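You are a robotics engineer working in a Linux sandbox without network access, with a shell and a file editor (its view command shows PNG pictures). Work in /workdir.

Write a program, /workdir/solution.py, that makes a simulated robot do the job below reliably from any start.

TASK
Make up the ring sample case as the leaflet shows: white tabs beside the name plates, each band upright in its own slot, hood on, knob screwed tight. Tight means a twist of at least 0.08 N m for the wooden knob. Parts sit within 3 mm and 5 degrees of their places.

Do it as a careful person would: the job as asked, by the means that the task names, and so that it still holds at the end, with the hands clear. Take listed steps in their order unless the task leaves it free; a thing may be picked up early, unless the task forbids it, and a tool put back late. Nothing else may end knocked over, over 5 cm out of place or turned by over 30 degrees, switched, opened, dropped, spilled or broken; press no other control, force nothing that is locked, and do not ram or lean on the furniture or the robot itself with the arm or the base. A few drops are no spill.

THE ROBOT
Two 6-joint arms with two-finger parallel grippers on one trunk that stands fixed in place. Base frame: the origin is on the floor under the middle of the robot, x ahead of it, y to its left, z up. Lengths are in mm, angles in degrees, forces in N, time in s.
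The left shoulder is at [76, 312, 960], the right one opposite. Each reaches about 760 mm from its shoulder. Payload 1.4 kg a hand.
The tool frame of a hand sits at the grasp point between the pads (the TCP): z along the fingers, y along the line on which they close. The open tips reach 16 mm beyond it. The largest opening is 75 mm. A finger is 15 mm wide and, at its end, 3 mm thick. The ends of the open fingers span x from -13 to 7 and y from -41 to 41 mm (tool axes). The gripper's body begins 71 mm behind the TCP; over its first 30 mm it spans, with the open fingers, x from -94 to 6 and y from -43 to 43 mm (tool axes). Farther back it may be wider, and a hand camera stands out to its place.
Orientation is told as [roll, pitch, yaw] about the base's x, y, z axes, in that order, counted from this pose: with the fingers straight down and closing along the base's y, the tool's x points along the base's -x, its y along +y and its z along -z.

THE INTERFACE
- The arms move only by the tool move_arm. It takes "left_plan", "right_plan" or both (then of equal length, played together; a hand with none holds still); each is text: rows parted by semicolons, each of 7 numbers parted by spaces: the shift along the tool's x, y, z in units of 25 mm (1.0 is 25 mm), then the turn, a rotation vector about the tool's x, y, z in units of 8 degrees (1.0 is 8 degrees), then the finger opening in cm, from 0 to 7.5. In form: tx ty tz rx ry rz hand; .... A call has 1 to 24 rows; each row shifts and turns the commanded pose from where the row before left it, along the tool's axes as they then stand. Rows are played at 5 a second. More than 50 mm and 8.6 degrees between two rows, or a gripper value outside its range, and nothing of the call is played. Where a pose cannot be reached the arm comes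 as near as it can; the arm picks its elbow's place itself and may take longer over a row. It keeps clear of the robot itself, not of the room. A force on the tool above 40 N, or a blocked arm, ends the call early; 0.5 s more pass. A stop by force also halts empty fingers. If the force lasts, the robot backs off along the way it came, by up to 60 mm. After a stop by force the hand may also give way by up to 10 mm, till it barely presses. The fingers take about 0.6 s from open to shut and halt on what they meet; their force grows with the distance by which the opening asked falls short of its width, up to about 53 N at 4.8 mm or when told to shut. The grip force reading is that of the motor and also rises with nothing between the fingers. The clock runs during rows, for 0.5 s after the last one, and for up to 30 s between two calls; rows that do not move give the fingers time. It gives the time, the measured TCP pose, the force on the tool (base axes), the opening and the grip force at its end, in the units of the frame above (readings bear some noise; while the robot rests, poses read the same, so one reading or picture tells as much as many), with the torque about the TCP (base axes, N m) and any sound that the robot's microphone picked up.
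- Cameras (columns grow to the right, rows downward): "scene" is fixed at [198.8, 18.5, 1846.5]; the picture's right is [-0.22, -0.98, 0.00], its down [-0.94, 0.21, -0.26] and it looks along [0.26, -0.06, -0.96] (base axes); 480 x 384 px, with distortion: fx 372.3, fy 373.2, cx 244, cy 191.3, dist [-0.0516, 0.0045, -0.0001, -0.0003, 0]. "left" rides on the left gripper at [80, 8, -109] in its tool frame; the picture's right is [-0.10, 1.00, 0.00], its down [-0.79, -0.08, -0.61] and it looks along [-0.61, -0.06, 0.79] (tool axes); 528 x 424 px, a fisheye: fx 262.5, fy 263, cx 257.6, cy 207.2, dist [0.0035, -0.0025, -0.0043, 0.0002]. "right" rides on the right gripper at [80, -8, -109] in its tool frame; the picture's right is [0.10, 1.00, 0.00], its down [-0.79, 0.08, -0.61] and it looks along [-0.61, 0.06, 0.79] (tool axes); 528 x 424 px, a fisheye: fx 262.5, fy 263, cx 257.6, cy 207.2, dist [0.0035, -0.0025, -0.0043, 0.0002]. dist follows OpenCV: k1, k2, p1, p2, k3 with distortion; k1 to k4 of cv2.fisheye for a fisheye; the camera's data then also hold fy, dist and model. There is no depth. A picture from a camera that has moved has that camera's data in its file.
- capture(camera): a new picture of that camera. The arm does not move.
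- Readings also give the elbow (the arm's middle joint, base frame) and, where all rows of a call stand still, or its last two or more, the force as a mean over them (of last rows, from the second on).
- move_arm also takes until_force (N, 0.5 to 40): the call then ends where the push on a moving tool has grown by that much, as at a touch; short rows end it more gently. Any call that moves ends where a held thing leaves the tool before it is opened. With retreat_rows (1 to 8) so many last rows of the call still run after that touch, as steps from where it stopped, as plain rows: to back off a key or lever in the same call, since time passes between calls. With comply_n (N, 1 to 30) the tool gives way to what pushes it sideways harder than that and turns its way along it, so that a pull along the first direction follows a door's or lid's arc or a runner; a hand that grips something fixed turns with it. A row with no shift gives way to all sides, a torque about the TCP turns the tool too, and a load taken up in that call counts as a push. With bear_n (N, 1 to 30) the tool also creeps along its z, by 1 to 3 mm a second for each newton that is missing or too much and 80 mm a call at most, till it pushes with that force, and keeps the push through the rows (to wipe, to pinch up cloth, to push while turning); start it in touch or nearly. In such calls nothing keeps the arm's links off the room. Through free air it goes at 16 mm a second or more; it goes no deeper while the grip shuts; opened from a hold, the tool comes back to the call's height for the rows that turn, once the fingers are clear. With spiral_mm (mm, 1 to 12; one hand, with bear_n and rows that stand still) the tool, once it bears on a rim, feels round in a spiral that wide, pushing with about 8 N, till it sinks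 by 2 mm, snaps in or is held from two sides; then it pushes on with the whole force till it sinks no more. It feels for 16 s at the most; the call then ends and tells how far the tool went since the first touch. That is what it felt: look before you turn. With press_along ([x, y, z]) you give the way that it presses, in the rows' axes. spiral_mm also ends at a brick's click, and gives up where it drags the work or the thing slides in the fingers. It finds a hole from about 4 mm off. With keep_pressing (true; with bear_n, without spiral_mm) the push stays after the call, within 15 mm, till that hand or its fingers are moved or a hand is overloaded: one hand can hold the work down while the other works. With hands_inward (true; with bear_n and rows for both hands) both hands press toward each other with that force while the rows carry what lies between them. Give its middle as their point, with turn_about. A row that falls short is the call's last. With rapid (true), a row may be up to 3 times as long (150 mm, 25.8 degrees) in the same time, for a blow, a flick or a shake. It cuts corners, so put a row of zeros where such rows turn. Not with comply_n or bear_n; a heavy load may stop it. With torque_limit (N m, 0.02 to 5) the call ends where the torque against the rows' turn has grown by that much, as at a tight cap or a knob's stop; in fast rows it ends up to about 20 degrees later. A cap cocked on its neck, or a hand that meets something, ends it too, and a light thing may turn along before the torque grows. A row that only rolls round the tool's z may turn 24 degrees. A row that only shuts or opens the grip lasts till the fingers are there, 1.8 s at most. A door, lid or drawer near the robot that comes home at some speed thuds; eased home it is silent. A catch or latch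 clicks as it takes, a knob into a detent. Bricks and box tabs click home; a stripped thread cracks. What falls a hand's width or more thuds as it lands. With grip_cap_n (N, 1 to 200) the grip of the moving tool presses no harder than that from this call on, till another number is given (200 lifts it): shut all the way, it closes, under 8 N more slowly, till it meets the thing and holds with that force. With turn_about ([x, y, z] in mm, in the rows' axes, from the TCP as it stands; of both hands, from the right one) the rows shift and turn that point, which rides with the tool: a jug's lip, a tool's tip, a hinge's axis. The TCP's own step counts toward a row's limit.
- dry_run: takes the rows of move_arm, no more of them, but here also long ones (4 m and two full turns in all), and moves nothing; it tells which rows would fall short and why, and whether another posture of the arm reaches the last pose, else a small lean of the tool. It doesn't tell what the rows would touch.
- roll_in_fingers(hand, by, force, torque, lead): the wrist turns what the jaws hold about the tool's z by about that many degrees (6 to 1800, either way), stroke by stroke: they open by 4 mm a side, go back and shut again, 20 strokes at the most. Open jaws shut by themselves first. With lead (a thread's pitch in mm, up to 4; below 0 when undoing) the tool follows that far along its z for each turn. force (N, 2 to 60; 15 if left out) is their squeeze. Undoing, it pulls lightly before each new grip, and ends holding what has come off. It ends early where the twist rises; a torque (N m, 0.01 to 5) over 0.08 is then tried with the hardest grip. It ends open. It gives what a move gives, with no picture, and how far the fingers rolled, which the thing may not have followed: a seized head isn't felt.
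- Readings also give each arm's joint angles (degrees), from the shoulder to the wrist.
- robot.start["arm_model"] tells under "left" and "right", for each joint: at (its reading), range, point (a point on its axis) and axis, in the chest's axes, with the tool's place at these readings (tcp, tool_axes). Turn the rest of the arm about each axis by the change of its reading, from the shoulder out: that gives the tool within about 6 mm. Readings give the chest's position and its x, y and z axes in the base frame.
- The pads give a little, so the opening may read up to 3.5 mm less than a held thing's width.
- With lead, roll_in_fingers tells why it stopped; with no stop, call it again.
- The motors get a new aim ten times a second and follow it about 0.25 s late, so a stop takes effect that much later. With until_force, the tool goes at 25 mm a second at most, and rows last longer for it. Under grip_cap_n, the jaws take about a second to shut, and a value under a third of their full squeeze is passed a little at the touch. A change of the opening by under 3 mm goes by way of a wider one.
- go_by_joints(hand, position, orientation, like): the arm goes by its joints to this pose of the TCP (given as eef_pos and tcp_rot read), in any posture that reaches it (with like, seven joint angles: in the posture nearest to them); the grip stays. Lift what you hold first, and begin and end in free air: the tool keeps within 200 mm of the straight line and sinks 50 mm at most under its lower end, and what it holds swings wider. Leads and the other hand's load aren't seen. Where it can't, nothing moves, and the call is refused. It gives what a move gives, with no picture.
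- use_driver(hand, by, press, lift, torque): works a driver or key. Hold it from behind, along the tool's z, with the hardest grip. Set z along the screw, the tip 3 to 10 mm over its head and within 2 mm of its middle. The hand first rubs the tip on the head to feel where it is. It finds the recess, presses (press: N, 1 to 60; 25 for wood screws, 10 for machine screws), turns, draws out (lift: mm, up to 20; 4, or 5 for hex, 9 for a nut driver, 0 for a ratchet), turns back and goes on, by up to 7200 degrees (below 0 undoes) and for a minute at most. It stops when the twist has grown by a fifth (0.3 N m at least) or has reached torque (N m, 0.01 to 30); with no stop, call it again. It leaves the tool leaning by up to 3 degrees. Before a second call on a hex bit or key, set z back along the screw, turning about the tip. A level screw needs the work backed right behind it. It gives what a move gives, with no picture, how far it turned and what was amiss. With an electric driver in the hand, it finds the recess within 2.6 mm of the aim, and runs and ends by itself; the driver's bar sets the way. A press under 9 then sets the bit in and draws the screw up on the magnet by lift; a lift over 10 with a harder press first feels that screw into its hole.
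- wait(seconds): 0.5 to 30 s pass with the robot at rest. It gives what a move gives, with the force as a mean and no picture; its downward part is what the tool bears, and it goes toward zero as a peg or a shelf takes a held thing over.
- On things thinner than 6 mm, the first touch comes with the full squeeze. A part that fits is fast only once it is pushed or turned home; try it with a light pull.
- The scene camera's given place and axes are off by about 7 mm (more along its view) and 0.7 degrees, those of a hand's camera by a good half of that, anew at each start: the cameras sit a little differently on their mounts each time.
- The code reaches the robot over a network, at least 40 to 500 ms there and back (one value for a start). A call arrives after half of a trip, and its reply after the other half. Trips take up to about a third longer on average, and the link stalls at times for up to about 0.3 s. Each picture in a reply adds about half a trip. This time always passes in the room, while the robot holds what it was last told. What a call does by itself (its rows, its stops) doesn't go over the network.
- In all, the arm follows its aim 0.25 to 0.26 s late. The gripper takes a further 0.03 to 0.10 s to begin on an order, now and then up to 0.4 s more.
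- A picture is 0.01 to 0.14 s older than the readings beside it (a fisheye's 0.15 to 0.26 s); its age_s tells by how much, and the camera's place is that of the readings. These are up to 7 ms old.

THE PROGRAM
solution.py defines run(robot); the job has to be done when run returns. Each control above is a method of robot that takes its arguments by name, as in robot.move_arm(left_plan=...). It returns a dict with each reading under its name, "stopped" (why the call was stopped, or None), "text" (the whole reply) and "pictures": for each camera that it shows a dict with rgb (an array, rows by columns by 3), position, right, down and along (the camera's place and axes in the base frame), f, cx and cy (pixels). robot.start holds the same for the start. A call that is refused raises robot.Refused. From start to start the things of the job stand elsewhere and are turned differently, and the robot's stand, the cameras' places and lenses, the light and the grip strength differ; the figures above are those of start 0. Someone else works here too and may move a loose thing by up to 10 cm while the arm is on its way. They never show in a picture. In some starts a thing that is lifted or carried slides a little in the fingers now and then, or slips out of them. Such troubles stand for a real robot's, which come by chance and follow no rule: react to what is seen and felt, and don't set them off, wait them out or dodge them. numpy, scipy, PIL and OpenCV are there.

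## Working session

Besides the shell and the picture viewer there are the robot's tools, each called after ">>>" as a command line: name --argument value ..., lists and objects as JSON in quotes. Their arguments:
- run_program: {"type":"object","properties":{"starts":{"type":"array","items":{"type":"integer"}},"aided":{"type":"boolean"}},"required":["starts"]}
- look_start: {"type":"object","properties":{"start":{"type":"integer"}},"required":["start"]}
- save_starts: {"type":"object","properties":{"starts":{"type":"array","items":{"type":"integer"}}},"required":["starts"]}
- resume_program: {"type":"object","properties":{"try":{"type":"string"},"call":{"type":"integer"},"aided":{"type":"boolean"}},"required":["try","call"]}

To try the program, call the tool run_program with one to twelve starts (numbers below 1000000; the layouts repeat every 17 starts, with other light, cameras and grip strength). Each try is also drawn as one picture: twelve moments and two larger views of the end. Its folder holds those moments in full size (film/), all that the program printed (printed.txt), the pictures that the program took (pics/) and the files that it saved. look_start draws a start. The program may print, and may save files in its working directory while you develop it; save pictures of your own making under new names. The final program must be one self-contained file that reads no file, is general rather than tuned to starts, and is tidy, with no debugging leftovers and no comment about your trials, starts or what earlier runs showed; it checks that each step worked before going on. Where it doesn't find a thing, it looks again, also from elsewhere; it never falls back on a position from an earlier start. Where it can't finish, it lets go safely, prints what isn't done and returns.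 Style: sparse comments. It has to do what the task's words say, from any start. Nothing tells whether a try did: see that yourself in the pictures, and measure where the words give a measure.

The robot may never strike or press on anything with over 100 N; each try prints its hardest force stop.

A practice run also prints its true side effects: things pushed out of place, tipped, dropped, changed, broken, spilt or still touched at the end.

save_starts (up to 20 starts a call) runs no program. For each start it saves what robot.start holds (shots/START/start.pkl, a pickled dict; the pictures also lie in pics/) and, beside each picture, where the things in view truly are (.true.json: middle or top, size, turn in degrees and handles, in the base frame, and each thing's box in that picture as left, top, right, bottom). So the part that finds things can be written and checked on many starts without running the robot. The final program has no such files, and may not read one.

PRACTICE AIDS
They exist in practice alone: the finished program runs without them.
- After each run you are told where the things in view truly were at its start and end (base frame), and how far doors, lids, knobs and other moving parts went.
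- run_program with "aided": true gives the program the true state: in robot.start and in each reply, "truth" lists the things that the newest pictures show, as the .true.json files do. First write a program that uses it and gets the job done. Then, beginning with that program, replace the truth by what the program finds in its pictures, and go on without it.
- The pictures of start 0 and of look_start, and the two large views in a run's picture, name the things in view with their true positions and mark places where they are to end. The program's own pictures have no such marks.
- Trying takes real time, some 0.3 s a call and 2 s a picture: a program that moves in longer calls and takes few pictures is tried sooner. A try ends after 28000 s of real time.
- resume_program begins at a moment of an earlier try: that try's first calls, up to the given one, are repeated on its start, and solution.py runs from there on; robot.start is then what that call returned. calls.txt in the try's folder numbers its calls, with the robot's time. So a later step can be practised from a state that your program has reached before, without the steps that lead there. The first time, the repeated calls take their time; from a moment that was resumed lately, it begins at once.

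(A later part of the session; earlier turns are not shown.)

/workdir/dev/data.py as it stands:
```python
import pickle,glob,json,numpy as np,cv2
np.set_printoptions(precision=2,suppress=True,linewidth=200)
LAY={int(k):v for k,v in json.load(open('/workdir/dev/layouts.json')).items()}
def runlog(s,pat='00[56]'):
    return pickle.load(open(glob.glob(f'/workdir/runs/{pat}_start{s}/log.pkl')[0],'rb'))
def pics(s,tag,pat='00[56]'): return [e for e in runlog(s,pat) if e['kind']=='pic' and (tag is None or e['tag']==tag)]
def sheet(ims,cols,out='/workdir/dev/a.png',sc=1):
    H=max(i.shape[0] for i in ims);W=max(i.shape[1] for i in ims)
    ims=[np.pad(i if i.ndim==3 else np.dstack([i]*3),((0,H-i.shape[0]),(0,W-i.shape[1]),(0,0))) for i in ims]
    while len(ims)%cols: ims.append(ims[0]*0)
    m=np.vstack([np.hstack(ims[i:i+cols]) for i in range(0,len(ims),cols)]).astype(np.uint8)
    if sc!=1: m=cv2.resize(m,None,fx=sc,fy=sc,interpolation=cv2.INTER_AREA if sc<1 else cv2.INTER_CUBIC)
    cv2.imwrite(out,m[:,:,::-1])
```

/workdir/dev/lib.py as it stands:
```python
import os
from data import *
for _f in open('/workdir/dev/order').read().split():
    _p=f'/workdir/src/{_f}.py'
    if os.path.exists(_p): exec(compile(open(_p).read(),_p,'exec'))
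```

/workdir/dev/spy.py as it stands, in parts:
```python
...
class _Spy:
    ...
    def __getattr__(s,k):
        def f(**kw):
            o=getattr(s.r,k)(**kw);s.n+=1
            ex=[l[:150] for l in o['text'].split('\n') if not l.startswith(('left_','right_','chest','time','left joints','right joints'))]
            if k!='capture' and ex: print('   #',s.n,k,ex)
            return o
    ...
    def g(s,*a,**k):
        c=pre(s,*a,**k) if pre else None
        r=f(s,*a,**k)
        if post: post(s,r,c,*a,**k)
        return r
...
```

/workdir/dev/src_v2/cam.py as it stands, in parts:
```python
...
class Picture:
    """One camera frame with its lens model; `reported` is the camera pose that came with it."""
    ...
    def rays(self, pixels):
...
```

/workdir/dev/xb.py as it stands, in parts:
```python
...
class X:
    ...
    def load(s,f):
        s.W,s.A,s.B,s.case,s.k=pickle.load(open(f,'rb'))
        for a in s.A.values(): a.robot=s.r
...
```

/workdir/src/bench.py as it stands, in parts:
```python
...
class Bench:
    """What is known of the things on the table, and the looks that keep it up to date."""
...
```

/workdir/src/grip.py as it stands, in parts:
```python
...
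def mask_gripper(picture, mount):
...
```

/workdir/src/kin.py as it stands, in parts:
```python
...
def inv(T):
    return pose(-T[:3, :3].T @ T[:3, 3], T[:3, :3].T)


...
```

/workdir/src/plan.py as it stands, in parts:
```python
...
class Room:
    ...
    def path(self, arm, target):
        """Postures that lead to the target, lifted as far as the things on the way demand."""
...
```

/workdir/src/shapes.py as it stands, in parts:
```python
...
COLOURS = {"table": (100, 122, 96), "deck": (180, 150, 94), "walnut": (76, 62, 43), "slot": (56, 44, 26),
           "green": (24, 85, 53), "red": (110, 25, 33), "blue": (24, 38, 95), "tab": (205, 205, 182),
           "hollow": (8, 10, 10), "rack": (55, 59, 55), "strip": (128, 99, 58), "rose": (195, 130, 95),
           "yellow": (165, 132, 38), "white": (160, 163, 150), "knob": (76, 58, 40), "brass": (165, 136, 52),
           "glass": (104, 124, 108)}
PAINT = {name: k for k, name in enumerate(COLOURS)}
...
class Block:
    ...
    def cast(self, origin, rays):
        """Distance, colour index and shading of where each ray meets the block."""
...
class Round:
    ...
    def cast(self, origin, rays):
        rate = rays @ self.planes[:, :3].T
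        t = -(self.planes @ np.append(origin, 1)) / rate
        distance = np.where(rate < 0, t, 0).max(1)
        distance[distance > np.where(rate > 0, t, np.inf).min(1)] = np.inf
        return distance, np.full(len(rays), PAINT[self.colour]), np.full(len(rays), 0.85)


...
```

>>> run_program --starts '[36,38,39,41]'

```text
start 36: the program ran to its end; ended at 918 s after 520 calls; force stops 0; side effects: sc hood is still touched; picture: runs/018_start36/film.png
truly, at the start (base frame, mm): wooden case base middle [279.0, 8.0, 750.0], turned 178.0 degrees; blue velvet bar middle [244.0, 193.0, 750.0], turned -86.0 degrees; rose gold name plate middle [450.0, -237.0, 760.0], turned -74.0 degrees; narrow rose gold band middle [406.0, 245.0, 756.0], turned -96.0 degrees; medium rose gold band middle [496.0, 294.0, 756.0], turned -96.0 degrees; wide rose gold band middle [442.0, 183.0, 756.0], turned -96.0 degrees; red velvet bar middle [299.0, 351.0, 750.0], turned -77.0 degrees; yellow gold name plate middle [424.0, -145.0, 760.0], turned -74.0 degrees; medium yellow gold band middle [448.0, 241.0, 756.0], turned -96.0 degrees; wide yellow gold band middle [412.0, 303.0, 756.0], turned -96.0 degrees; green velvet bar middle [323.0, 176.0, 750.0], turned -89.0 degrees; white gold name plate middle [437.0, -191.0, 760.0], turned -74.0 degrees; narrow white gold band middle [454.0, 299.0, 756.0], turned -96.0 degrees; medium white gold band middle [400.0, 188.0, 756.0], turned -96.0 degrees; wide white gold band middle [490.0, 236.0, 756.0], turned -96.0 degrees; clear hood middle [264.0, -227.0, 768.0], turned -82.0 degrees
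truly, at the end (base frame, mm): wooden case base middle [279.0, 8.0, 750.0], turned 178.0 degrees; blue velvet bar middle [263.0, 56.0, 762.0], turned 178.0 degrees; rose gold name plate middle [346.0, 53.0, 766.0], turned 178.0 degrees; narrow rose gold band middle [303.0, 54.0, 773.0], turned -90.0 degrees; medium rose gold band middle [262.0, 56.0, 773.0], turned -92.0 degrees; wide rose gold band middle [222.0, 56.0, 773.0], turned -92.0 degrees; red velvet bar middle [260.0, 10.0, 762.0], turned 178.0 degrees; yellow gold name plate middle [344.0, 6.0, 766.0], turned 178.0 degrees; narrow yellow gold band middle [299.0, 9.0, 773.0], turned -92.0 degrees; medium yellow gold band middle [260.0, 9.0, 774.0], turned -92.0 degrees; wide yellow gold band middle [219.0, 12.0, 774.0], turned -92.0 degrees; green velvet bar middle [258.0, -37.0, 762.0], turned 178.0 degrees; white gold name plate middle [343.0, -41.0, 766.0], turned 178.0 degrees; narrow white gold band middle [298.0, -38.0, 773.0], turned -92.0 degrees; medium white gold band middle [258.0, -37.0, 774.0], turned -92.0 degrees; wide white gold band middle [218.0, -36.0, 774.0], turned -92.0 degrees

start 38: the program ran to its end; ended at 945 s after 609 calls; force stops 0; side effects: none; picture: runs/018_start38/film.png
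truly, at the start (base frame, mm): wooden case base middle [474.0, 16.0, 750.0], turned 180.0 degrees; blue velvet bar middle [435.0, 196.0, 750.0], turned 100.0 degrees; rose gold name plate middle [565.0, -328.0, 760.0], turned -118.0 degrees; narrow rose gold band middle [549.0, 252.0, 756.0], turned -106.0 degrees; medium rose gold band middle [646.0, 285.0, 756.0], turned -106.0 degrees; wide rose gold band middle [574.0, 184.0, 756.0], turned -106.0 degrees; red velvet bar middle [356.0, 223.0, 750.0], turned 90.0 degrees; yellow gold name plate middle [611.0, -244.0, 760.0], turned -118.0 degrees; medium yellow gold band middle [590.0, 240.0, 756.0], turned -106.0 degrees; wide yellow gold band middle [565.0, 308.0, 756.0], turned -106.0 degrees; green velvet bar middle [397.0, 423.0, 750.0], turned 24.0 degrees; white gold name plate middle [588.0, -286.0, 760.0], turned -118.0 degrees; medium white gold band middle [534.0, 196.0, 756.0], turned -106.0 degrees; wide white gold band middle [630.0, 229.0, 756.0], turned -106.0 degrees; clear hood middle [435.0, -312.0, 768.0], turned 83.0 degrees; wooden knob middle [434.0, -163.0, 752.0], turned 112.0 degrees
truly, at the end (base frame, mm): wooden case base middle [474.0, 16.0, 750.0], turned 180.0 degrees; blue velvet bar middle [455.0, 63.0, 762.0], turned 180.0 degrees; rose gold name plate middle [539.0, 62.0, 766.0], turned 180.0 degrees; narrow rose gold band middle [495.0, 62.0, 774.0], turned -91.0 degrees; medium rose gold band middle [458.0, 64.0, 778.0], turned -83.0 degrees; wide rose gold band middle [415.0, 62.0, 774.0], turned -90.0 degrees; red velvet bar middle [455.0, 15.0, 762.0], turned 180.0 degrees; yellow gold name plate middle [540.0, 16.0, 766.0], turned 180.0 degrees; narrow yellow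 gold band middle [494.0, 15.0, 774.0], turned -90.0 degrees; medium yellow gold band middle [454.0, 14.0, 773.0], turned -90.0 degrees; wide yellow gold band middle [415.0, 15.0, 774.0], turned 90.0 degrees; green velvet bar middle [454.0, -32.0, 762.0], turned 180.0 degrees; white gold name plate middle [539.0, -31.0, 766.0], turned 180.0 degrees; narrow white gold band middle [494.0, -32.0, 774.0], turned 91.0 degrees; medium white gold band middle [454.0, -31.0, 774.0], turned -90.0 degrees; wide white gold band middle [414.0, -33.0, 774.0], turned -90.0 degrees

start 39: the program ran to its end; ended at 977 s after 593 calls; force stops 0; side effects: none; picture: runs/018_start39/film.png
truly, at the start (base frame, mm): wooden case base middle [351.0, 24.0, 750.0], turned 156.0 degrees; blue velvet bar middle [296.0, 236.0, 750.0], turned -84.0 degrees; rose gold name plate middle [562.0, -208.0, 760.0], turned -86.0 degrees; narrow rose gold band middle [455.0, 241.0, 756.0], turned -87.0 degrees; medium rose gold band middle [536.0, 303.0, 756.0], turned -87.0 degrees; wide rose gold band middle [500.0, 185.0, 756.0], turned -87.0 degrees; red velvet bar middle [544.0, 377.0, 750.0], turned 165.0 degrees; yellow gold name plate middle [555.0, -112.0, 760.0], turned -86.0 degrees; medium yellow gold band middle [497.0, 243.0, 756.0], turned -87.0 degrees; wide yellow gold band middle [452.0, 299.0, 756.0], turned -87.0 degrees; green velvet bar middle [390.0, 296.0, 750.0], turned -79.0 degrees; white gold name plate middle [559.0, -160.0, 760.0], turned -86.0 degrees; narrow white gold band middle [494.0, 301.0, 756.0], turned -87.0 degrees; medium white gold band middle [458.0, 183.0, 756.0], turned -87.0 degrees; wide white gold band middle [539.0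, 245.0, 756.0], turned -87.0 degrees; clear hood middle [305.0, -229.0, 768.0], turned 69.0 degrees
truly, at the end (base frame, mm): wooden case base middle [352.0, 24.0, 750.0], turned 156.0 degrees; blue velvet bar middle [354.0, 74.0, 762.0], turned 156.0 degrees; rose gold name plate middle [431.0, 40.0, 766.0], turned 155.0 degrees; narrow rose gold band middle [391.0, 58.0, 773.0], turned -114.0 degrees; medium rose gold band middle [354.0, 73.0, 773.0], turned 66.0 degrees; wide rose gold band middle [318.0, 90.0, 774.0], turned -114.0 degrees; red velvet bar middle [334.0, 32.0, 762.0], turned 156.0 degrees; yellow gold name plate middle [411.0, -3.0, 766.0], turned 155.0 degrees; narrow yellow gold band middle [370.0, 16.0, 773.0], turned 66.0 degrees; medium yellow gold band middle [334.0, 33.0, 773.0], turned 66.0 degrees; wide yellow gold band middle [297.0, 49.0, 774.0], turned -114.0 degrees; green velvet bar middle [315.0, -10.0, 762.0], turned 156.0 degrees; white gold name plate middle [392.0, -46.0, 766.0], turned 156.0 degrees; narrow white gold band middle [351.0, -26.0, 773.0], turned 65.0 degrees; medium white gold band middle [314.0, -10.0, 773.0], turned -114.0 degrees; wide white gold band middle [278.0, 7.0, 774.0], turned -114.0 degrees

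start 41: the program ran to its end; ended at 191 s after 112 calls; force stops 0; side effects: none; picture: runs/018_start41/film.png
truly, at the start (base frame, mm): wooden case base middle [306.0, 49.0, 750.0], turned -102.0 degrees; blue velvet bar middle [275.0, 284.0, 750.0], turned -106.0 degrees; rose gold name plate middle [501.0, -269.0, 760.0], turned -74.0 degrees; narrow rose gold band middle [381.0, 268.0, 756.0], turned -80.0 degrees; medium rose gold band middle [454.0, 340.0, 756.0], turned -80.0 degrees; wide rose gold band middle [432.0, 219.0, 756.0], turned -80.0 degrees; red velvet bar middle [198.0, 277.0, 750.0], turned 83.0 degrees; yellow gold name plate middle [473.0, -177.0, 760.0], turned -74.0 degrees; medium yellow gold band middle [422.0, 276.0, 756.0], turned -80.0 degrees; wide yellow gold band middle [371.0, 326.0, 756.0], turned -80.0 degrees; green velvet bar middle [248.0, 389.0, 750.0], turned 3.0 degrees; white gold name plate middle [487.0, -223.0, 760.0], turned -74.0 degrees; narrow white gold band middle [412.0, 333.0, 756.0], turned -80.0 degrees; medium white gold band middle [391.0, 211.0, 756.0], turned -80.0 degrees; wide white gold band middle [464.0, 283.0, 756.0], turned -80.0 degrees; clear hood middle [278.0, -222.0, 768.0], turned -75.0 degrees
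truly, at the end (base frame, mm): wooden case base middle [306.0, 49.0, 750.0], turned -102.0 degrees; blue velvet bar middle [275.0, 284.0, 750.0], turned -106.0 degrees; rose gold name plate middle [501.0, -269.0, 760.0], turned -74.0 degrees; red velvet bar middle [198.0, 277.0, 750.0], turned 83.0 degrees; yellow gold name plate middle [473.0, -177.0, 760.0], turned -74.0 degrees; green velvet bar middle [348.0, 21.0, 762.0], turned -102.0 degrees; white gold name plate middle [487.0, -223.0, 760.0], turned -74.0 degrees; clear hood middle [278.0, -222.0, 768.0], turned -75.0 degrees; wooden knob middle [462.0, 81.0, 752.0], turned 63.0 degrees; black drying rack middle [422.0, 276.0, 747.0], turned -80.0 degrees; pink box middle [258.0, -460.0, 752.0], turned -96.0 degrees; teal box middle [348.0, -440.0, 752.0], turned -87.0 degrees; mailer left inner wall middle [287.0, -587.0, 741.0], turned to 0.0 degrees (shut 90.0, open 0.0); mailer left wall top middle [287.0, -614.0, 741.0], turned to 0.0 degrees (shut 90.0, open 0.0); mailer left outer wall middle [287.0, -642.0, 741.0], turned to -0.0 degrees (shut 90.0, open 0.0); mailer left front ear middle [214.0, -649.0, 741.0], turned to -0.0 degrees (shut 90.0, open 0.0)
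truly, parts that move: mailer left inner wall turns from 90 (shut) to 0 (open) degrees: 0 at the start, 0 to 0 on the way, 0 at the end; mailer left wall top turns from 90 (shut) to 0 (open) degrees: 0 at the start, 0 to 0 on the way, 0 at the end; mailer left outer wall turns from 90 (shut) to 0 (open) degrees: -0 at the start, -0 to -0 on the way, -0 at the end; mailer left front ear turns from 90 (shut) to 0 (open) degrees: -0 at the start, -0 to -0 on the way, -0 at the end
```

```bash
cd /workdir/runs; cut -c1-220 018_start41/out.txt | tail -70; for s in 36 38 39; do echo $s; grep -n -E "Trying|NOT DONE|Error|END" 018_start$s/out.txt; done
```

```text
   # 64 move_arm ['head pan, tilt: [6.9, 61.0]']
   # 65 move_arm ['head pan, tilt: [6.9, 61.0]']
 look 66 l corr [ 0.2 -0.  -0.2] gbar:0.70 rbar:0.70 bbar:0.61
   # 67 move_arm ['head pan, tilt: [6.9, 61.0]']
   # 68 move_arm ['head pan, tilt: [6.9, 61.0]']
   # 69 move_arm ['head pan, tilt: [6.9, 61.0]']
   grip 29.7 21.8 q [ 21.   17.1 140.9  20.8   1.7 -18.1]
   # 70 move_arm ['head pan, tilt: [6.9, 61.0]']
   # 71 move_arm ['head pan, tilt: [6.9, 61.0]']
   # 72 move_arm ['head pan, tilt: [6.9, 61.0]']
   # 73 go_by_joints ['head pan, tilt: [6.9, 61.0]']
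 look 74 l corr [2.1 0.3 1.6] base:0.76 knob:0.76 gbar:0.78 held [-0.8 -0.1 -0.5  0.2  0.1  0. ] gap 29.7
     rel [-3.4 -0.7 18.4 -0.3  0.5  0.9]
   # 75 move_arm ['head pan, tilt: [6.9, 61.0]']
 look 76 l corr [ 0.1  0.2 -0.9] base:0.76 knob:0.71 gbar:0.77 held [-0.9 -0.  -0.4  0.3  0.1  0.1] gap 29.7
     rel [-0.6  1.  11.1  0.1 -0.1  0.3]
   # 77 move_arm ['head pan, tilt: [6.9, 61.0]']
   # 78 move_arm ['head pan, tilt: [6.9, 61.0]']
   # 79 move_arm ['head pan, tilt: [6.9, 61.0]']
   # 80 move_arm ['head pan, tilt: [6.9, 61.0]']
   settle True 4 [-1.1 -0.5 -1.1  0.2  0.1 -0.3] -> [ 0.   0.2 -0.1  0.4 -0.3 -0. ]
   # 81 move_arm ['head pan, tilt: [6.9, 61.0]']
   # 82 move_arm ['head pan, tilt: [6.9, 61.0]']
 look 83 l corr [0.3 0.2 0.4] base:0.70 knob:0.77 gbar:0.77 held [-0.9 -0.1 -0.5  0.3  0.1  0.1] gap 29.7
     rel [-0.6 -0.2  0.4 -0.2  0.   0.2]
   # 84 move_arm ['head pan, tilt: [6.9, 61.0]']
   # 85 move_arm ['head pan, tilt: [6.9, 61.0]']
   # 86 move_arm ['head pan, tilt: [6.9, 61.0]']
 look 87 l corr [0.1 0.4 0.1] base:0.72 gbar:0.91 knob:0.73
     rel [-0.5 -0.2  0.4 -0.2 -0.1  0. ]
===== red bar call 87 t 158 cpu 16
  plan 9 left w 30 at [195.1 279.8 750. ] rpy [ 0.  15.  84.3] lean -33.4 x 5 stop None
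   # 88 move_arm ['head pan, tilt: [6.9, 61.0]']
   # 89 move_arm ["left hand out of reach, approached as far as the arm can: row 3 (row 3: the arm would meet the robot's body; short by 8.0 mm and 4.0 degrees)", 'head pan, tilt: [6.9, 61.0]']
   # 90 go_by_joints ['head pan, tilt: [6.9, 61.0]']
   # 91 move_arm ["left hand out of reach, approached as far as the arm can: row 2 (row 2: the arm would meet the robot's body; short by 8.0 mm and 5.0 degrees)", 'head pan, tilt: [6.9, 61.0]']
   # 92 go_by_joints ['head pan, tilt: [6.9, 61.0]']
Trying again: the left hand did not get where it was sent
  plan 9 left w 30 at [195.1 279.8 750. ] rpy [ 0.  15.  84.3] lean -33.4 x 5 stop None
   # 93 move_arm ["left hand out of reach, approached as far as the arm can: row 2 (row 2: the arm would meet the robot's body; short by 8.0 mm and 5.0 degrees)", 'head pan, tilt: [6.9, 61.0]']
   # 94 go_by_joints ['head pan, tilt: [6.9, 61.0]']
   # 95 move_arm ["left hand out of reach, approached as far as the arm can: row 2 (row 2: the arm would meet the robot's body; short by 8.0 mm and 5.0 degrees)", 'head pan, tilt: [6.9, 61.0]']
   # 96 go_by_joints ['head pan, tilt: [6.9, 61.0]']
Trying again: the left hand did not get where it was sent
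  plan 9 left w 30 at [195.1 279.8 750. ] rpy [ 0.  15.  84.3] lean -33.4 x 5 stop None
   # 97 move_arm ["left hand out of reach, approached as far as the arm can: row 2 (row 2: the arm would meet the robot's body; short by 8.0 mm and 5.0 degrees)", 'head pan, tilt: [6.9, 61.0]']
   # 98 go_by_joints ['head pan, tilt: [6.9, 61.0]']
   # 99 move_arm ["left hand out of reach, approached as far as the arm can: row 2 (row 2: the arm would meet the robot's body; short by 8.0 mm and 5.0 degrees)", 'head pan, tilt: [6.9, 61.0]']
   # 100 go_by_joints ['head pan, tilt: [6.9, 61.0]']
Trying again: the left hand did not get where it was sent
  plan 9 left w 30 at [195.1 279.8 750. ] rpy [ 0.  15.  84.3] lean -33.4 x 5 stop None
   # 101 move_arm ["left hand out of reach, approached as far as the arm can: row 2 (row 2: the arm would meet the robot's body; short by 8.0 mm and 5.0 degrees)", 'head pan, tilt: [6.9, 61.0]']
   # 102 go_by_joints ['head pan, tilt: [6.9, 61.0]']
   # 103 move_arm ["left hand out of reach, approached as far as the arm can: row 2 (row 2: the arm would meet the robot's body; short by 8.0 mm and 5.0 degrees)", 'head pan, tilt: [6.9, 61.0]']
   # 104 go_by_joints ['head pan, tilt: [6.9, 61.0]']
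Trying again: the left hand did not get where it was sent
  plan 9 left w 30 at [195.1 279.8 750. ] rpy [ 0.  15.  84.3] lean -33.4 x 5 stop None
   # 105 move_arm ["left hand out of reach, approached as far as the arm can: row 2 (row 2: the arm would meet the robot's body; short by 8.0 mm and 5.0 degrees)", 'head pan, tilt: [6.9, 61.0]']
   # 106 go_by_joints ['head pan, tilt: [6.9, 61.0]']
   # 107 move_arm ["left hand out of reach, approached as far as the arm can: row 2 (row 2: the arm would meet the robot's body; short by 7.0 mm and 5.0 degrees)", 'head pan, tilt: [6.9, 61.0]']
   # 108 go_by_joints ['head pan, tilt: [6.9, 61.0]']
Trying again: the left hand did not get where it was sent
  plan 9 left w 30 at [195.1 279.8 750. ] rpy [ 0.  15.  84.3] lean -33.4 x 5 stop None
   # 109 move_arm ["left hand out of reach, approached as far as the arm can: row 2 (row 2: the arm would meet the robot's body; short by 8.0 mm and 5.0 degrees)", 'head pan, tilt: [6.9, 61.0]']
   # 110 go_by_joints ['head pan, tilt: [6.9, 61.0]']
   # 111 move_arm ["left hand out of reach, approached as far as the arm can: row 2 (row 2: the arm would meet the robot's body; short by 8.0 mm and 5.0 degrees)", 'head pan, tilt: [6.9, 61.0]']
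   # 112 go_by_joints ['head pan, tilt: [6.9, 61.0]']
Trying again: the left hand did not get where it was sent
NOT DONE the red bar could not be put in its place
END 112 cpu 17
36
275:Trying again: 
302:UnboundLocalError: cannot access local variable 'seat' where it is not associated with a value
304:END 520 cpu 61
38
297:Trying again: 
310:Trying again: the hood slipped out of the fingers
311:NOT DONE the hood slipped out of the fingers
315:END 609 cpu 63
39
298:NOT DONE the base was not found
303:END 593 cpu 90
```

View /workdir/runs/018_start41/film.png

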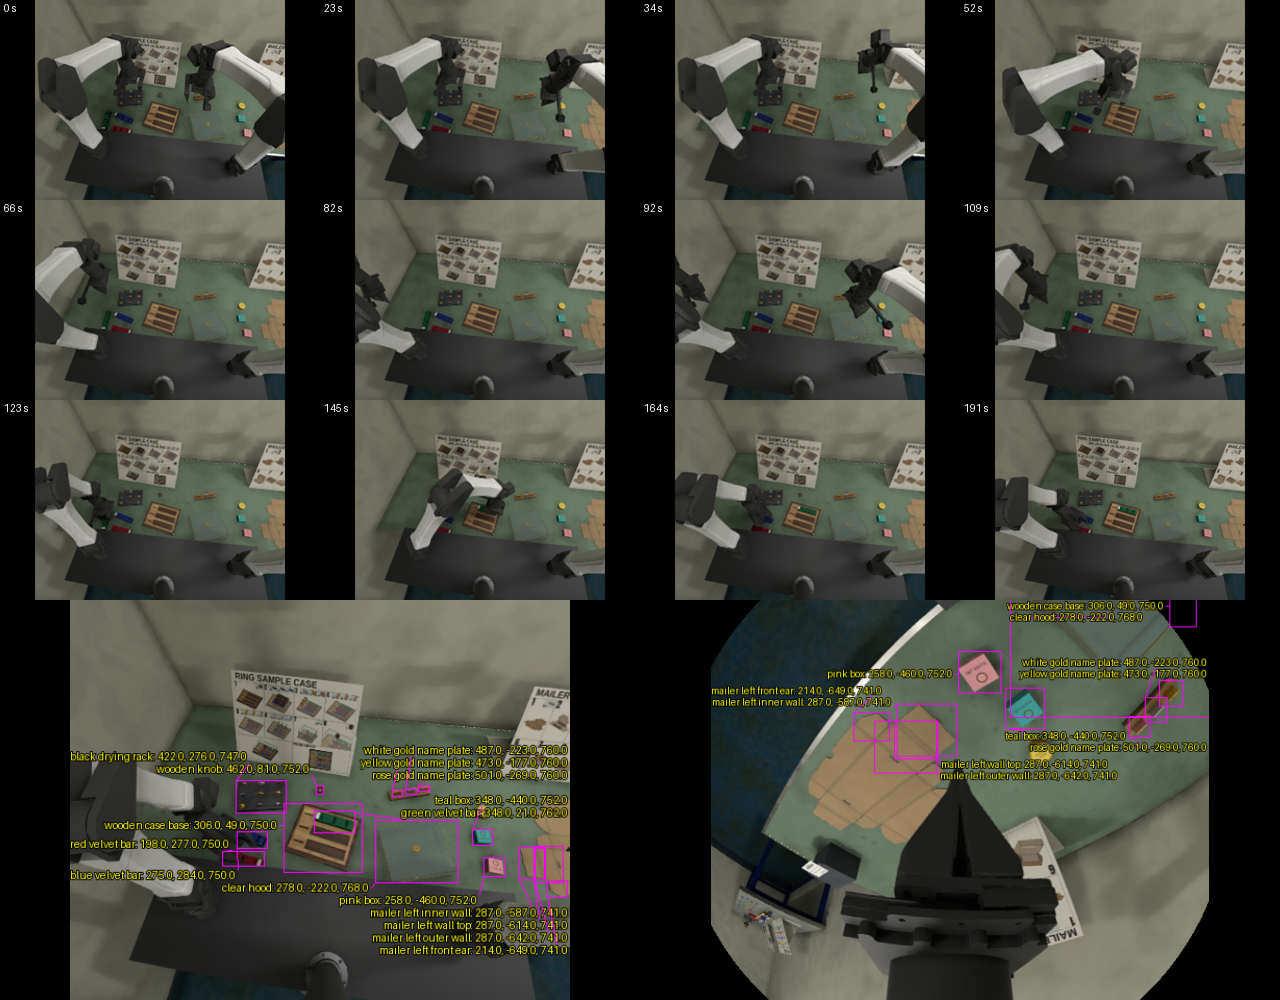

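```bash
cd /workdir; sed -i "s/'left joints','right joints'/'head pan'/" dev/spy.py; cd runs; for s in 36 38 39; do echo $s; sed -n '/===== hood/,$p' 018_start$s/out.txt | cut -c1-200; done; sed -n '/===== medium rose/,/===== narrow rose/p' 018_start38/out.txt | cut -c1-200
```

```text
36
===== hood call 480 t 835 cpu 52
  plan 0 right w 6 at [ 256.4 -237.8  768.5] rpy [ -0.   -0.  -83.5] lean -26.5 x 0 stop None
 look 485 r corr [-0.2 -0.1  0.5] hood:0.03 strip:0.64
   seek hood True 0.59 [0.82] [ 248.6 -329.7]
 look 488 r corr [ 0.1 -0.  -0.4] base:0.80 gbar:0.44 rbar:0.57 hood:0.83 strip:0.73
Trying again: 
  plan 0 right w 6 at [ 250.1 -329.5  768.5] rpy [  0.   0. -83.] lean -26.4 x 0 stop None
 look 491 r corr [ 0.1 -0.6 -0.7] hood:0.85 strip:0.77
 look 494 r corr [ 0.4  0.1 -0.2] hood:0.80 strip:0.79
   settle True 5 [-1.1  0.4 -5.1  0.   0.2 -0. ] -> [-0.  -0.1 -0.4  0.  -0.6  0.1]
   grip 4.7 50.9 q [-18.6   2.2 145.6  30.6  -0.4 -66.5]
 look 505 r corr [0. 0. 0.] base:0.10 gbar:0.07 rbar:0.07 bbar:0.04 hood:0.73 held [-0.7  0.1 -0.1  0.2 -0.1  0.6] gap 4.7
     rel [ 1.1  4.9 16.4  0.9 -0.2 -0.2]
 look 508 r corr [-0.5  0.6  0.4] base:0.29 gbar:0.05 rbar:0.09 bbar:0.09 strip:0.76 knob:0.84 held [-0.7  0.1 -0.1  0.2 -0.1  0.6] gap 4.7
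 look 511 r corr [0. 0. 0.] base:0.19 gbar:0.07 rbar:0.06 bbar:0.05 hood:0.73 held [-0.8  0.  -0.2  0.4 -0.1  0.9] gap 4.7
     rel [ 2.6  0.5 15.7  0.5 -0.3  0.8]
 look 514 r corr [-0.1  0.4  0.3] base:0.30 gbar:0.05 rbar:0.09 bbar:0.11 strip:0.76 knob:0.88 held [-0.8  0.  -0.2  0.4 -0.1  0.9] gap 4.7
 look 517 r corr [0. 0. 0.] base:0.09 gbar:0.07 rbar:0.06 bbar:0.04 hood:0.73 held [-0.8 -0.  -0.2  0.3 -0.1  1.2] gap 4.7
     rel [ 3.7  3.1 15.5  0.9 -0.3  0.6]
 look 520 r corr [-0.4  0.3  0.2] base:0.29 gbar:0.04 rbar:0.08 bbar:0.10 strip:0.63 knob:0.88 held [-0.8 -0.  -0.2  0.3 -0.1  1.2] gap 4.7
Traceback (most recent call last):
  File "solution.py", line 1660, in run
    else: _run(r)
          ~~~~^^^
  File "solution.py", line 1575, in run
    job.install(part)
    ~~~~~~~~~~~^^^^^^
  File "solution.py", line 1620, in g
    r=f(s,*a,**k)
  File "solution.py", line 1552, in install
    self.release(move.arm, part.holder, seat, [1, 1, 1.5, 2, 2, 2])
                                        ^^^^
UnboundLocalError: cannot access local variable 'seat' where it is not associated with a value

END 520 cpu 61
38
===== hood call 561 t 848 cpu 54
  plan 5 right w 6 at [ 433.1 -318.2  768.5] rpy [-0.   0.  37.3] lean -18.3 x -0 stop None
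   seek hood True 0.44 [0.75] [ 384.8 -370.2]
 look 565 r corr [ 1.1  0.2 -1.6] hood:0.77 strip:0.78 knob:0.90
Trying again: 
  plan 5 right w 6 at [ 387.1 -366.2  768.5] rpy [ 0.  -0.  36.5] lean -20.8 x -0 stop None
 look 568 r corr [ 1.  -0.2 -0.2] hood:0.88
 look 571 r corr [ 0.3  0.1 -0.3] hood:0.82
   settle True 6 [-1.4 -0.6 -4.6  0.1  0.1 -0.3] -> [-0.1  0.2 -0.7  0.4 -0.4 -0.1]
   grip 4.8 52.0 q [ -5.7  31.  106.6  42.4   0.3  42. ]
 look 583 r corr [ 2.6 -2.4  0.1] base:0.20 rack:0.58 gbar:0.05 rbar:0.09 bbar:0.05 knob:0.63 hood:0.77 held [-0.2 -0.4  0.8 -0.3 -0.4 -0.2] gap 4.8
     rel [ 1.   2.7 15.7  0.3 -0.3 -0.5]
 look 586 r corr [0.4 0.1 0.8] base:0.31 gbar:0.03 rbar:0.04 bbar:0.11 held [-0.2 -0.4  0.8 -0.3 -0.4 -0.2] gap 4.8
 look 589 r corr [-0.6  0.  -0.2] base:0.17 rack:0.57 gbar:0.05 rbar:0.06 bbar:0.05 knob:0.59 hood:0.77 held [ 0.3  0.1  0.7  0.3 -0.7 -0.2] gap 4.8
     rel [ 3.8  3.2 11.6 -0.1 -0.9 -0.7]
 look 594 r corr [-0.3  0.3  0.2] base:0.33 gbar:0.03 rbar:0.04 bbar:0.10 held [ 0.3  0.1  0.7  0.3 -0.7 -0.2] gap 4.8
   # 595 move_arm ['stopped in row 21 (right hand): the held thing left the tool; the commanded pose is now the measured one']
Trying again: the hood slipped out of the fingers
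NOT DONE the hood slipped out of the fingers
 look 602 r corr [-0.6  0.2  0.1] base:0.27 rack:0.65 gbar:0.08 rbar:0.07 bbar:0.05 strip:0.65
 look 605 r corr [0. 0. 0.] base:0.12 gbar:0.06 rbar:0.06 bbar:0.04
 look 608 r corr [ 0.4 -0.5 -0.3] base:0.08 rack:0.58 gbar:0.06 rbar:0.03 bbar:0.05 knob:0.60
END 609 cpu 63
39
===== hood call 500 t 776 cpu 50
  plan 0 right w 6 at [ 299.5 -233.9  768.5] rpy [-0.   0.  68.8] lean -25.2 x -0 stop None
 look 505 r corr [ 0.7  0.6 -1. ] hood:0.72 knob:0.77
 look 508 r corr [ 0.4 -0.2 -0.6] hood:0.80
   grip 4.6 57.6 q [ 23.7  16.8 128.6  34.7   0.8  46.7]
 look 517 r corr [0.1 0.3 0.1] base:0.05 rack:0.62 gbar:0.05 rbar:0.06 bbar:0.03 hood:0.70 held [ 0.2  0.   0.1  0.1 -0.2  0.1] gap 4.6
     rel [-1.5  5.5 13.8  1.3 -0.3  0.1]
 look 520 r corr [-0.4  1.1  0.3] base:0.19 gbar:0.04 rbar:0.06 bbar:0.03 strip:0.49 knob:0.61 held [ 0.2  0.   0.1  0.1 -0.2  0.1] gap 4.6
 look 523 r corr [-0.  -0.4 -0.1] base:0.16 rack:0.22 gbar:0.07 rbar:0.06 bbar:0.05 held [ 0.2  0.   0.1  0.1 -0.2  0.1] gap 4.6
 look 526 r corr [0.3 0.2 0.3] strip:0.30 knob:0.13 held [ 0.2  0.   0.1  0.1 -0.2  0.1] gap 4.6
 look 530 l corr [-0.   0.4 -0.2] rack:0.53
 look 533 l corr [ 0.  -0.1 -0.1] rack:0.54
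 look 537 r corr [0. 0. 0.] strip:0.16 knob:0.11 held [ 0.2  0.   0.1  0.1 -0.2  0.1] gap 4.6
 look 540 r corr [0. 0. 0.]  held [ 0.2  0.   0.1  0.1 -0.2  0.1] gap 4.6
 look 544 l corr [ 0.2 -0.1  0.3] rack:0.48
 look 547 l corr [-0.7 -0.7 -0.8] rack:0.67
 look 551 r corr [0. 0. 0.] strip:0.22 held [ 0.2  0.   0.1  0.1 -0.2  0.1] gap 4.6
 look 556 r corr [ 0.3 -0.4  0. ] strip:0.31 knob:0.79 held [ 0.2  0.   0.1  0.1 -0.2  0.1] gap 4.6
 look 560 l corr [-0.6 -0.1 -0.6] rack:0.77
 look 563 l corr [-0.5 -0.6 -0.7] strip:0.77 knob:0.94
 look 567 r corr [0. 0. 0.] rack:0.26 strip:0.26 held [ 0.2  0.   0.1  0.1 -0.2  0.1] gap 4.6
 look 570 r corr [0. 0. 0.] strip:0.24 knob:0.04 held [ 0.2  0.   0.1  0.1 -0.2  0.1] gap 4.6
 look 574 l corr [-0.  -0.2 -0.1] rack:0.47
 look 577 l corr [-0.1  0.5 -0.3] rack:0.50
 look 581 r corr [0.1 0.  0.1] strip:0.27 knob:0.15 held [ 0.2  0.   0.1  0.1 -0.2  0.1] gap 4.6
NOT DONE the base was not found
   # 582 move_arm ['heard: thud']
 look 586 r corr [0.3 0.4 0.2] strip:0.78 knob:0.47
 look 589 r corr [ 0.  -0.2 -0. ] 
 look 592 r corr [ 1.1 -0.7  0.9] knob:0.38
END 593 cpu 90
===== medium rose gold band call 290 t 436 cpu 28
  plan 96 left w 21.0 at [646.1 282.1 756. ] rpy [  0.  -30.  -15.9] lean -7.0 x -0 stop None
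 look 293 l corr [-1.  -1.1 -1.6] rack:0.61 mrband:0.40
 look 296 l corr [-0.2  0.4 -0.5] rack:0.42 mrband:0.35
   settle True 8 [ 1.1 -2.2 -0.5 -0.   0.1 -0.2] -> [-0.6 -0.5 -1.   0.4  0.6  0.1]
   grip 19.9 10.8 q [ -1.1  63.9  57.1  29.   -6.  -14. ]
 look 309 l corr [-1.1 -0.2 -0.3] base:0.48 gbar:0.75 rbar:0.75 bbar:0.55 mrband:0.54 held [ 0.2  0.8 -0.3  3.3  0.  -0.1] gap 19.9
     rel [-0.7 -0.4  0.4 -0.1  0.7  0.2]
     rel [ 1.7  0.7 24.6  3.2  0.1 -0.5]
 look 312 l corr [0.2 0.3 0. ] base:0.46 gbar:0.75 rbar:0.75 bbar:0.28 mrband:0.43 held [ 0.3  1.2 -0.3  2.3  0.  -0.1] gap 19.9
     rel [-0.7 -0.5  0.4 -0.2  0.7  0.1]
     rel [ 0.1 -0.3 13.  -0.9  0.3  0.3]
   settle False 8 [ 0.2  0.3 -1.7 -0.3 -0.9 -0.3] -> [ 1.  -0.7 -0.5 -0.5 -1.5 -0.2]
 look 323 l corr [-0.2  0.3  0.7] base:0.46 gbar:0.66 rbar:0.72 bbar:0.28 mrband:0.55 held [ 0.2 -0.1  1.3  0.5  0.  -0.2] gap 20.2
     rel [-0.7 -0.5  0.4 -0.2  0.7  0.1]
     rel [-0.9  3.9  5.6 -0.3 -0.2  0.3]
 look 327 l corr [-0.3 -0.5  0.1] base:0.45 gbar:0.58 rbar:0.76 bbar:0.50 mrband:0.42
     rel [-0.7 -0.5  0.4 -0.1  0.7  0.2]
     rel [-0.8  2.3  5.7 -0.2 -0.1 -0. ]
===== narrow rose gold band call 327 t 487 cpu 31
```

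```bash
cd /workdir/runs; cat ../dev/mm.py; python ../dev/mm.py /workdir/dev/a.png 2 0.75 018_start36/o0505.jpg 018_start39/o0517.jpg 018_start38/o0583.jpg 018_start38/o0602.jpg
```

```text
import sys,cv2,numpy as np,os
# usage: mm.py out cols scale [crop=x0,y0,x1,y1] [rot] files
out=sys.argv[1];cols=int(sys.argv[2]);sc=float(sys.argv[3]);fs=sys.argv[4:]
crop=None;rot=False
while fs[0].startswith('crop=') or fs[0]=='rot':
    if fs[0]=='rot': rot=True
    else: crop=[int(v) for v in fs[0][5:].split(',')]
    fs=fs[1:]
ims=[]
for f in fs:
    im=cv2.imread(f)
    if crop: im=im[crop[1]:crop[3],crop[0]:crop[2]]
    if rot: im=im[::-1,::-1]
    im=cv2.resize(im,None,fx=sc,fy=sc,interpolation=cv2.INTER_CUBIC if sc>=1 else cv2.INTER_AREA)
    cv2.putText(im,os.path.basename(f)[:-4],(5,15),0,0.5,(0,255,255),1)
    ims.append(im)
H=max(i.shape[0] for i in ims);W=max(i.shape[1] for i in ims)
ims=[np.pad(i,((0,H-i.shape[0]),(0,W-i.shape[1]),(0,0))) for i in ims]
while len(ims)%cols: ims.append(ims[0]*0)
cv2.imwrite(out,np.vstack([np.hstack(ims[i:i+cols]) for i in range(0,len(ims),cols)]))
```

View /workdir/dev/a.png

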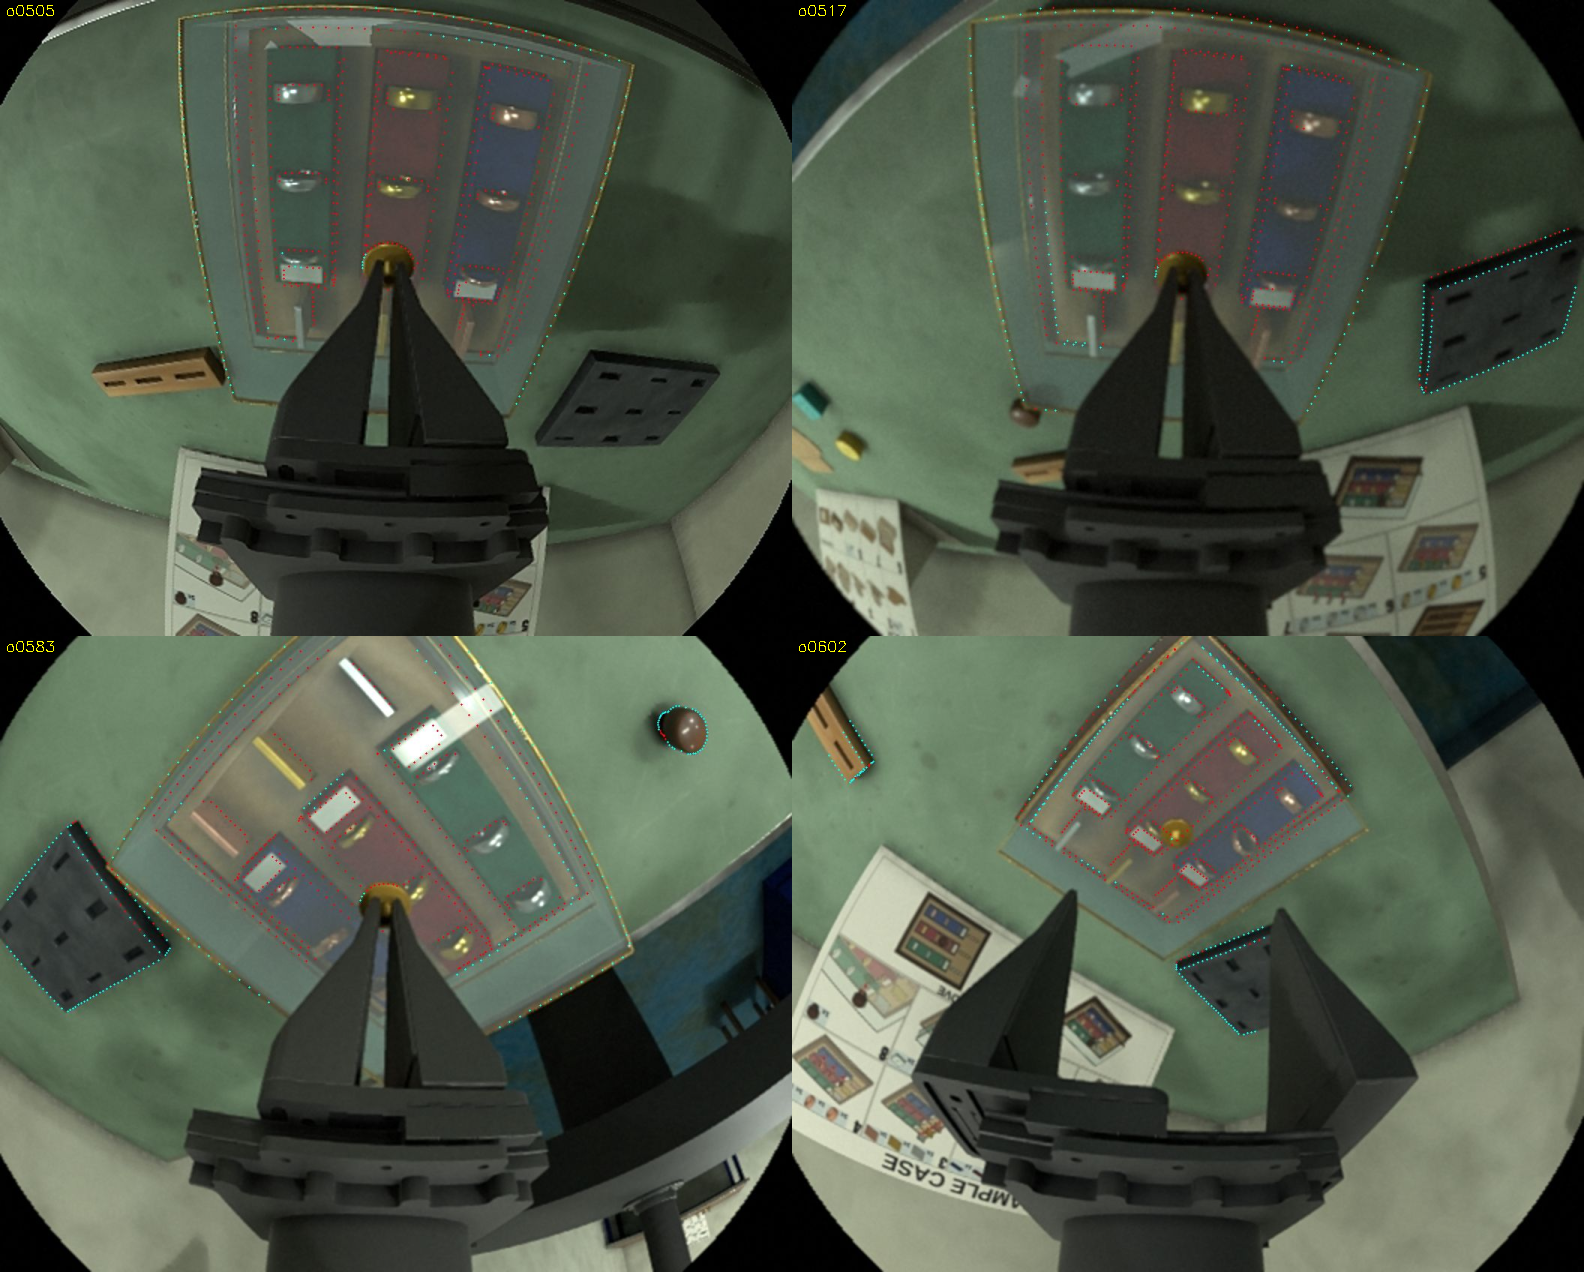

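```bash
cd /workdir; ls runs/018_start36/pics | tail -4; ls runs/018_start36/pics | wc -l; tail -5 runs/018_start36/calls.txt | cut -c1-200; cat runs/018_start36/pics/$(ls runs/018_start36/pics | grep json | grep -v true| tail -1) | head -c 700; echo; cat dev/off.py; grep -n "def " dev/data.py
```

```text
571_right.json
571_right.png
574_right.json
574_right.png
248
516 911.2 s go_by_joints
517 911.4 s capture
518 916.5 s move_arm
519 917.5 s go_by_joints
520 917.8 s capture
{"position": [222.0, -61.0, 962.5], "right": [-0.842, 0.5394, 0.0098], "down": [0.372, 0.5672, 0.7348], "along": [0.3908, 0.6224, -0.6783], "f": 262.5, "cx": 257.6, "cy": 207.2, "fy": 263.0, "dist": [0.0035, -0.0025, -0.0043, 0.0002], "model": "fisheye", "age_s": 0.161}
from lib import *
import time
MO=pickle.load(open('mounts.pkl','rb'))
class FakeArm(Arm):
    def read(s,r): s.q=np.zeros(6)
class FR: start=None
SH={'wooden case base':CASE,'black drying rack':RACK,'slotted strip':STRIP,'clear hood':HOOD,'wooden knob':KNOB,**{c+' velvet bar':bar_shape(c) for c in VELVET.values()},**{c+' gold name plate':plate_shape(c) for c in VELVET},**{f'{z} {c} gold band':band_shape(c,w) for c in VELVET for z,w in BAND_WIDTH.items()}}
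def tpose(t): return pose([*t['centre'][:2],t['centre'][2] if 'band' in t['name'] else 746 if 'plate' in t['name'] else 740],rz(t['yaw']))
def setup(s):
    W=World();A={h:FakeArm(FR,W,h) for h in SHOULDER}
    for h in A: A[h].mount=MO[h,s]
    L=dict(LAY[s%17])
    for e in pics(s,None):
        for t in e['truth'] or []: L.setdefault(t['name'],t)
    B={n:Body(W,n,SH[n]) for n in SH if n in L}
    for n,b in B.items():
        par=B.get('black drying rack') if 'band' in n else B.get('slotted strip') if 'plate' in n else None
        b.put(par,(inv(par.pose) if par else np.eye(4))@tpose(L[n]),planar(.4,.4))
    return W,A,B
def getpic(A,e):
    a=A[e['h']];a.q=e['q'];a.world.fade(a.slack,0,SLACK*3);p=Picture(e['pic']);p.gap=e['gap'];return a,a.prepare(p)
def overlay(W,a,p,bodies,sc=2):
    im=np.clip(cv2.resize(p.rgb,None,fx=sc,fy=sc,interpolation=cv2.INTER_CUBIC),0,255);cam=a.camera;S=W.scene(cam)
    for b in bodies:
        for so in b.shape.solids:
            T=inv(cam)@b.pose;m=Matches(p,so,T,S,3);r,w,P,J=m.residuals(T,1.2)
            for x,ww in zip(p.project(P),w/m.trust): cv2.circle(im,(int((x[0]+.5)*sc),int((x[1]+.5)*sc)),1,(0,255,255) if ww>.3 else (255,0,0),-1)
    return im
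4:def runlog(s,pat='00[56]'):
6:def pics(s,tag,pat='00[56]'): return [e for e in runlog(s,pat) if e['kind']=='pic' and (tag is None or e['tag']==tag)]
7:def sheet(ims,cols,out='/workdir/dev/a.png',sc=1):
```

```bash
cd /workdir; df -h . | tail -1; du -sh runs; cat > dev/rp.py <<'E'
from lib import *
import glob,json,time,sys
np.set_printoptions(precision=1, suppress=True, linewidth=200)
def rawpic(run,n):
    d='/workdir/runs/'+run
    caps=[int(l.split()[0]) for l in open(d+'/calls.txt') if l.split()[-1]=='capture']
    fs=sorted([f for f in glob.glob(d+'/pics/*.png')],key=lambda f:int(os.path.basename(f).split('_')[0]))
    f=fs[len(fs)-len(caps)+caps.index(n)] if len(fs)>=len(caps)-caps.index(n) else None
    j=json.load(open(f[:-4]+'.json'));j['rgb']=cv2.imread(f)[:,:,::-1].copy();return j
def old(run,n):
    l=pickle.load(open('/workdir/runs/%s/l%04d.pkl'%(run,n),'rb'))
    p=Picture(rawpic(run,n));p.gap=l['gap'];mask_gripper(p,l['mount']);p.rgb=p.rgb*l['gain'].astype(np.float32)
    return l,p
E
cat > dev/g1.py <<'E'
from rp import *
b=Bench();S={x.name:x.shape for x in b.world.bodies}
for run,n in [('018_start36',505),('018_start36',480),('018_start39',517),('018_start39',500),('018_start38',583),('018_start38',602),('018_start38',561),('018_start36',494),('018_start38',571)]:
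    l,p=old(run,n);v,u=np.indices(p.usable.shape);R=p.rays(np.stack([u,v],-1).reshape(-1,2))
    sc=[(S[k],inv(l['camera'])@T) for k,T in l['poses'].items()]
    d,pa,col=cast(sc,R);g=cast(sc,R,False)[1]==PAINT['glass']
    o=[]
    for c in ('table','deck','green','red','blue','tab','walnut'):
        m=((pa==PAINT[c])&(col[:,0]==COLOURS[c][0])&(g if g.sum()>30000 else True)).reshape(v.shape)&(p.usable>0)
        m=ndimage.binary_erosion(m,iterations=2)
        o.append('%s %s'%(c,np.median(p.rgb[m],0).round().astype(int) if m.sum() else None))
    print(run[-2:],n,'gain',l['gain'].round(2).tolist(),' '.join(o))
E
cd dev; python g1.py
```

```text
/dev/vda        252G  2.8G   79G   4% /
1.1G	runs
36 505 gain [1.01, 1.12, 1.15] table [ 82 100  87] deck [77 80 69] green [64 82 70] red [83 69 65] blue [62 71 80] tab [128 143 129] walnut [82 88 80]
36 480 gain [1.02, 1.09, 1.1] table [76 89 73] deck [70 60 40] green [17 57 36] red [49  8 10] blue [ 8 14 38] tab [ 97 101  85] walnut [60 50 39]
39 517 gain [0.87, 1.01, 1.0] table [78 94 81] deck [73 76 64] green [59 77 65] red [78 63 59] blue [55 62 69] tab [123 140 124] walnut [73 79 70]
39 500 gain [0.92, 1.0, 0.98] table [74 91 71] deck [72 60 37] green [ 9 36 22] red [47  8 10] blue [ 9 17 42] tab [158 168 148] walnut [62 54 43]
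38 583 gain [1.45, 1.42, 1.31] table [101 121 108] deck [126 125 104] green [ 82 111  95] red [110  90  85] blue [80 90 96] tab [182 199 181] walnut [111 121 109]
38 602 gain [1.45, 1.42, 1.31] table [106 122 101] deck [106 107  89] green [ 77 100  87] red [101  84  80] blue [75 85 97] tab [139 154 139] walnut [87 87 68]
38 561 gain [1.15, 1.18, 1.09] table [ 91 107  85] deck [88 75 53] green [23 75 49] red [99 23 30] blue [25 40 92] tab [135 140 120] walnut [67 58 46]
36 494 gain [1.11, 1.23, 1.28] table [ 91 108  94] deck None green None red None blue None tab None walnut None
38 571 gain [1.56, 1.53, 1.42] table [109 130 115] deck None green None red None blue None tab None walnut None
```

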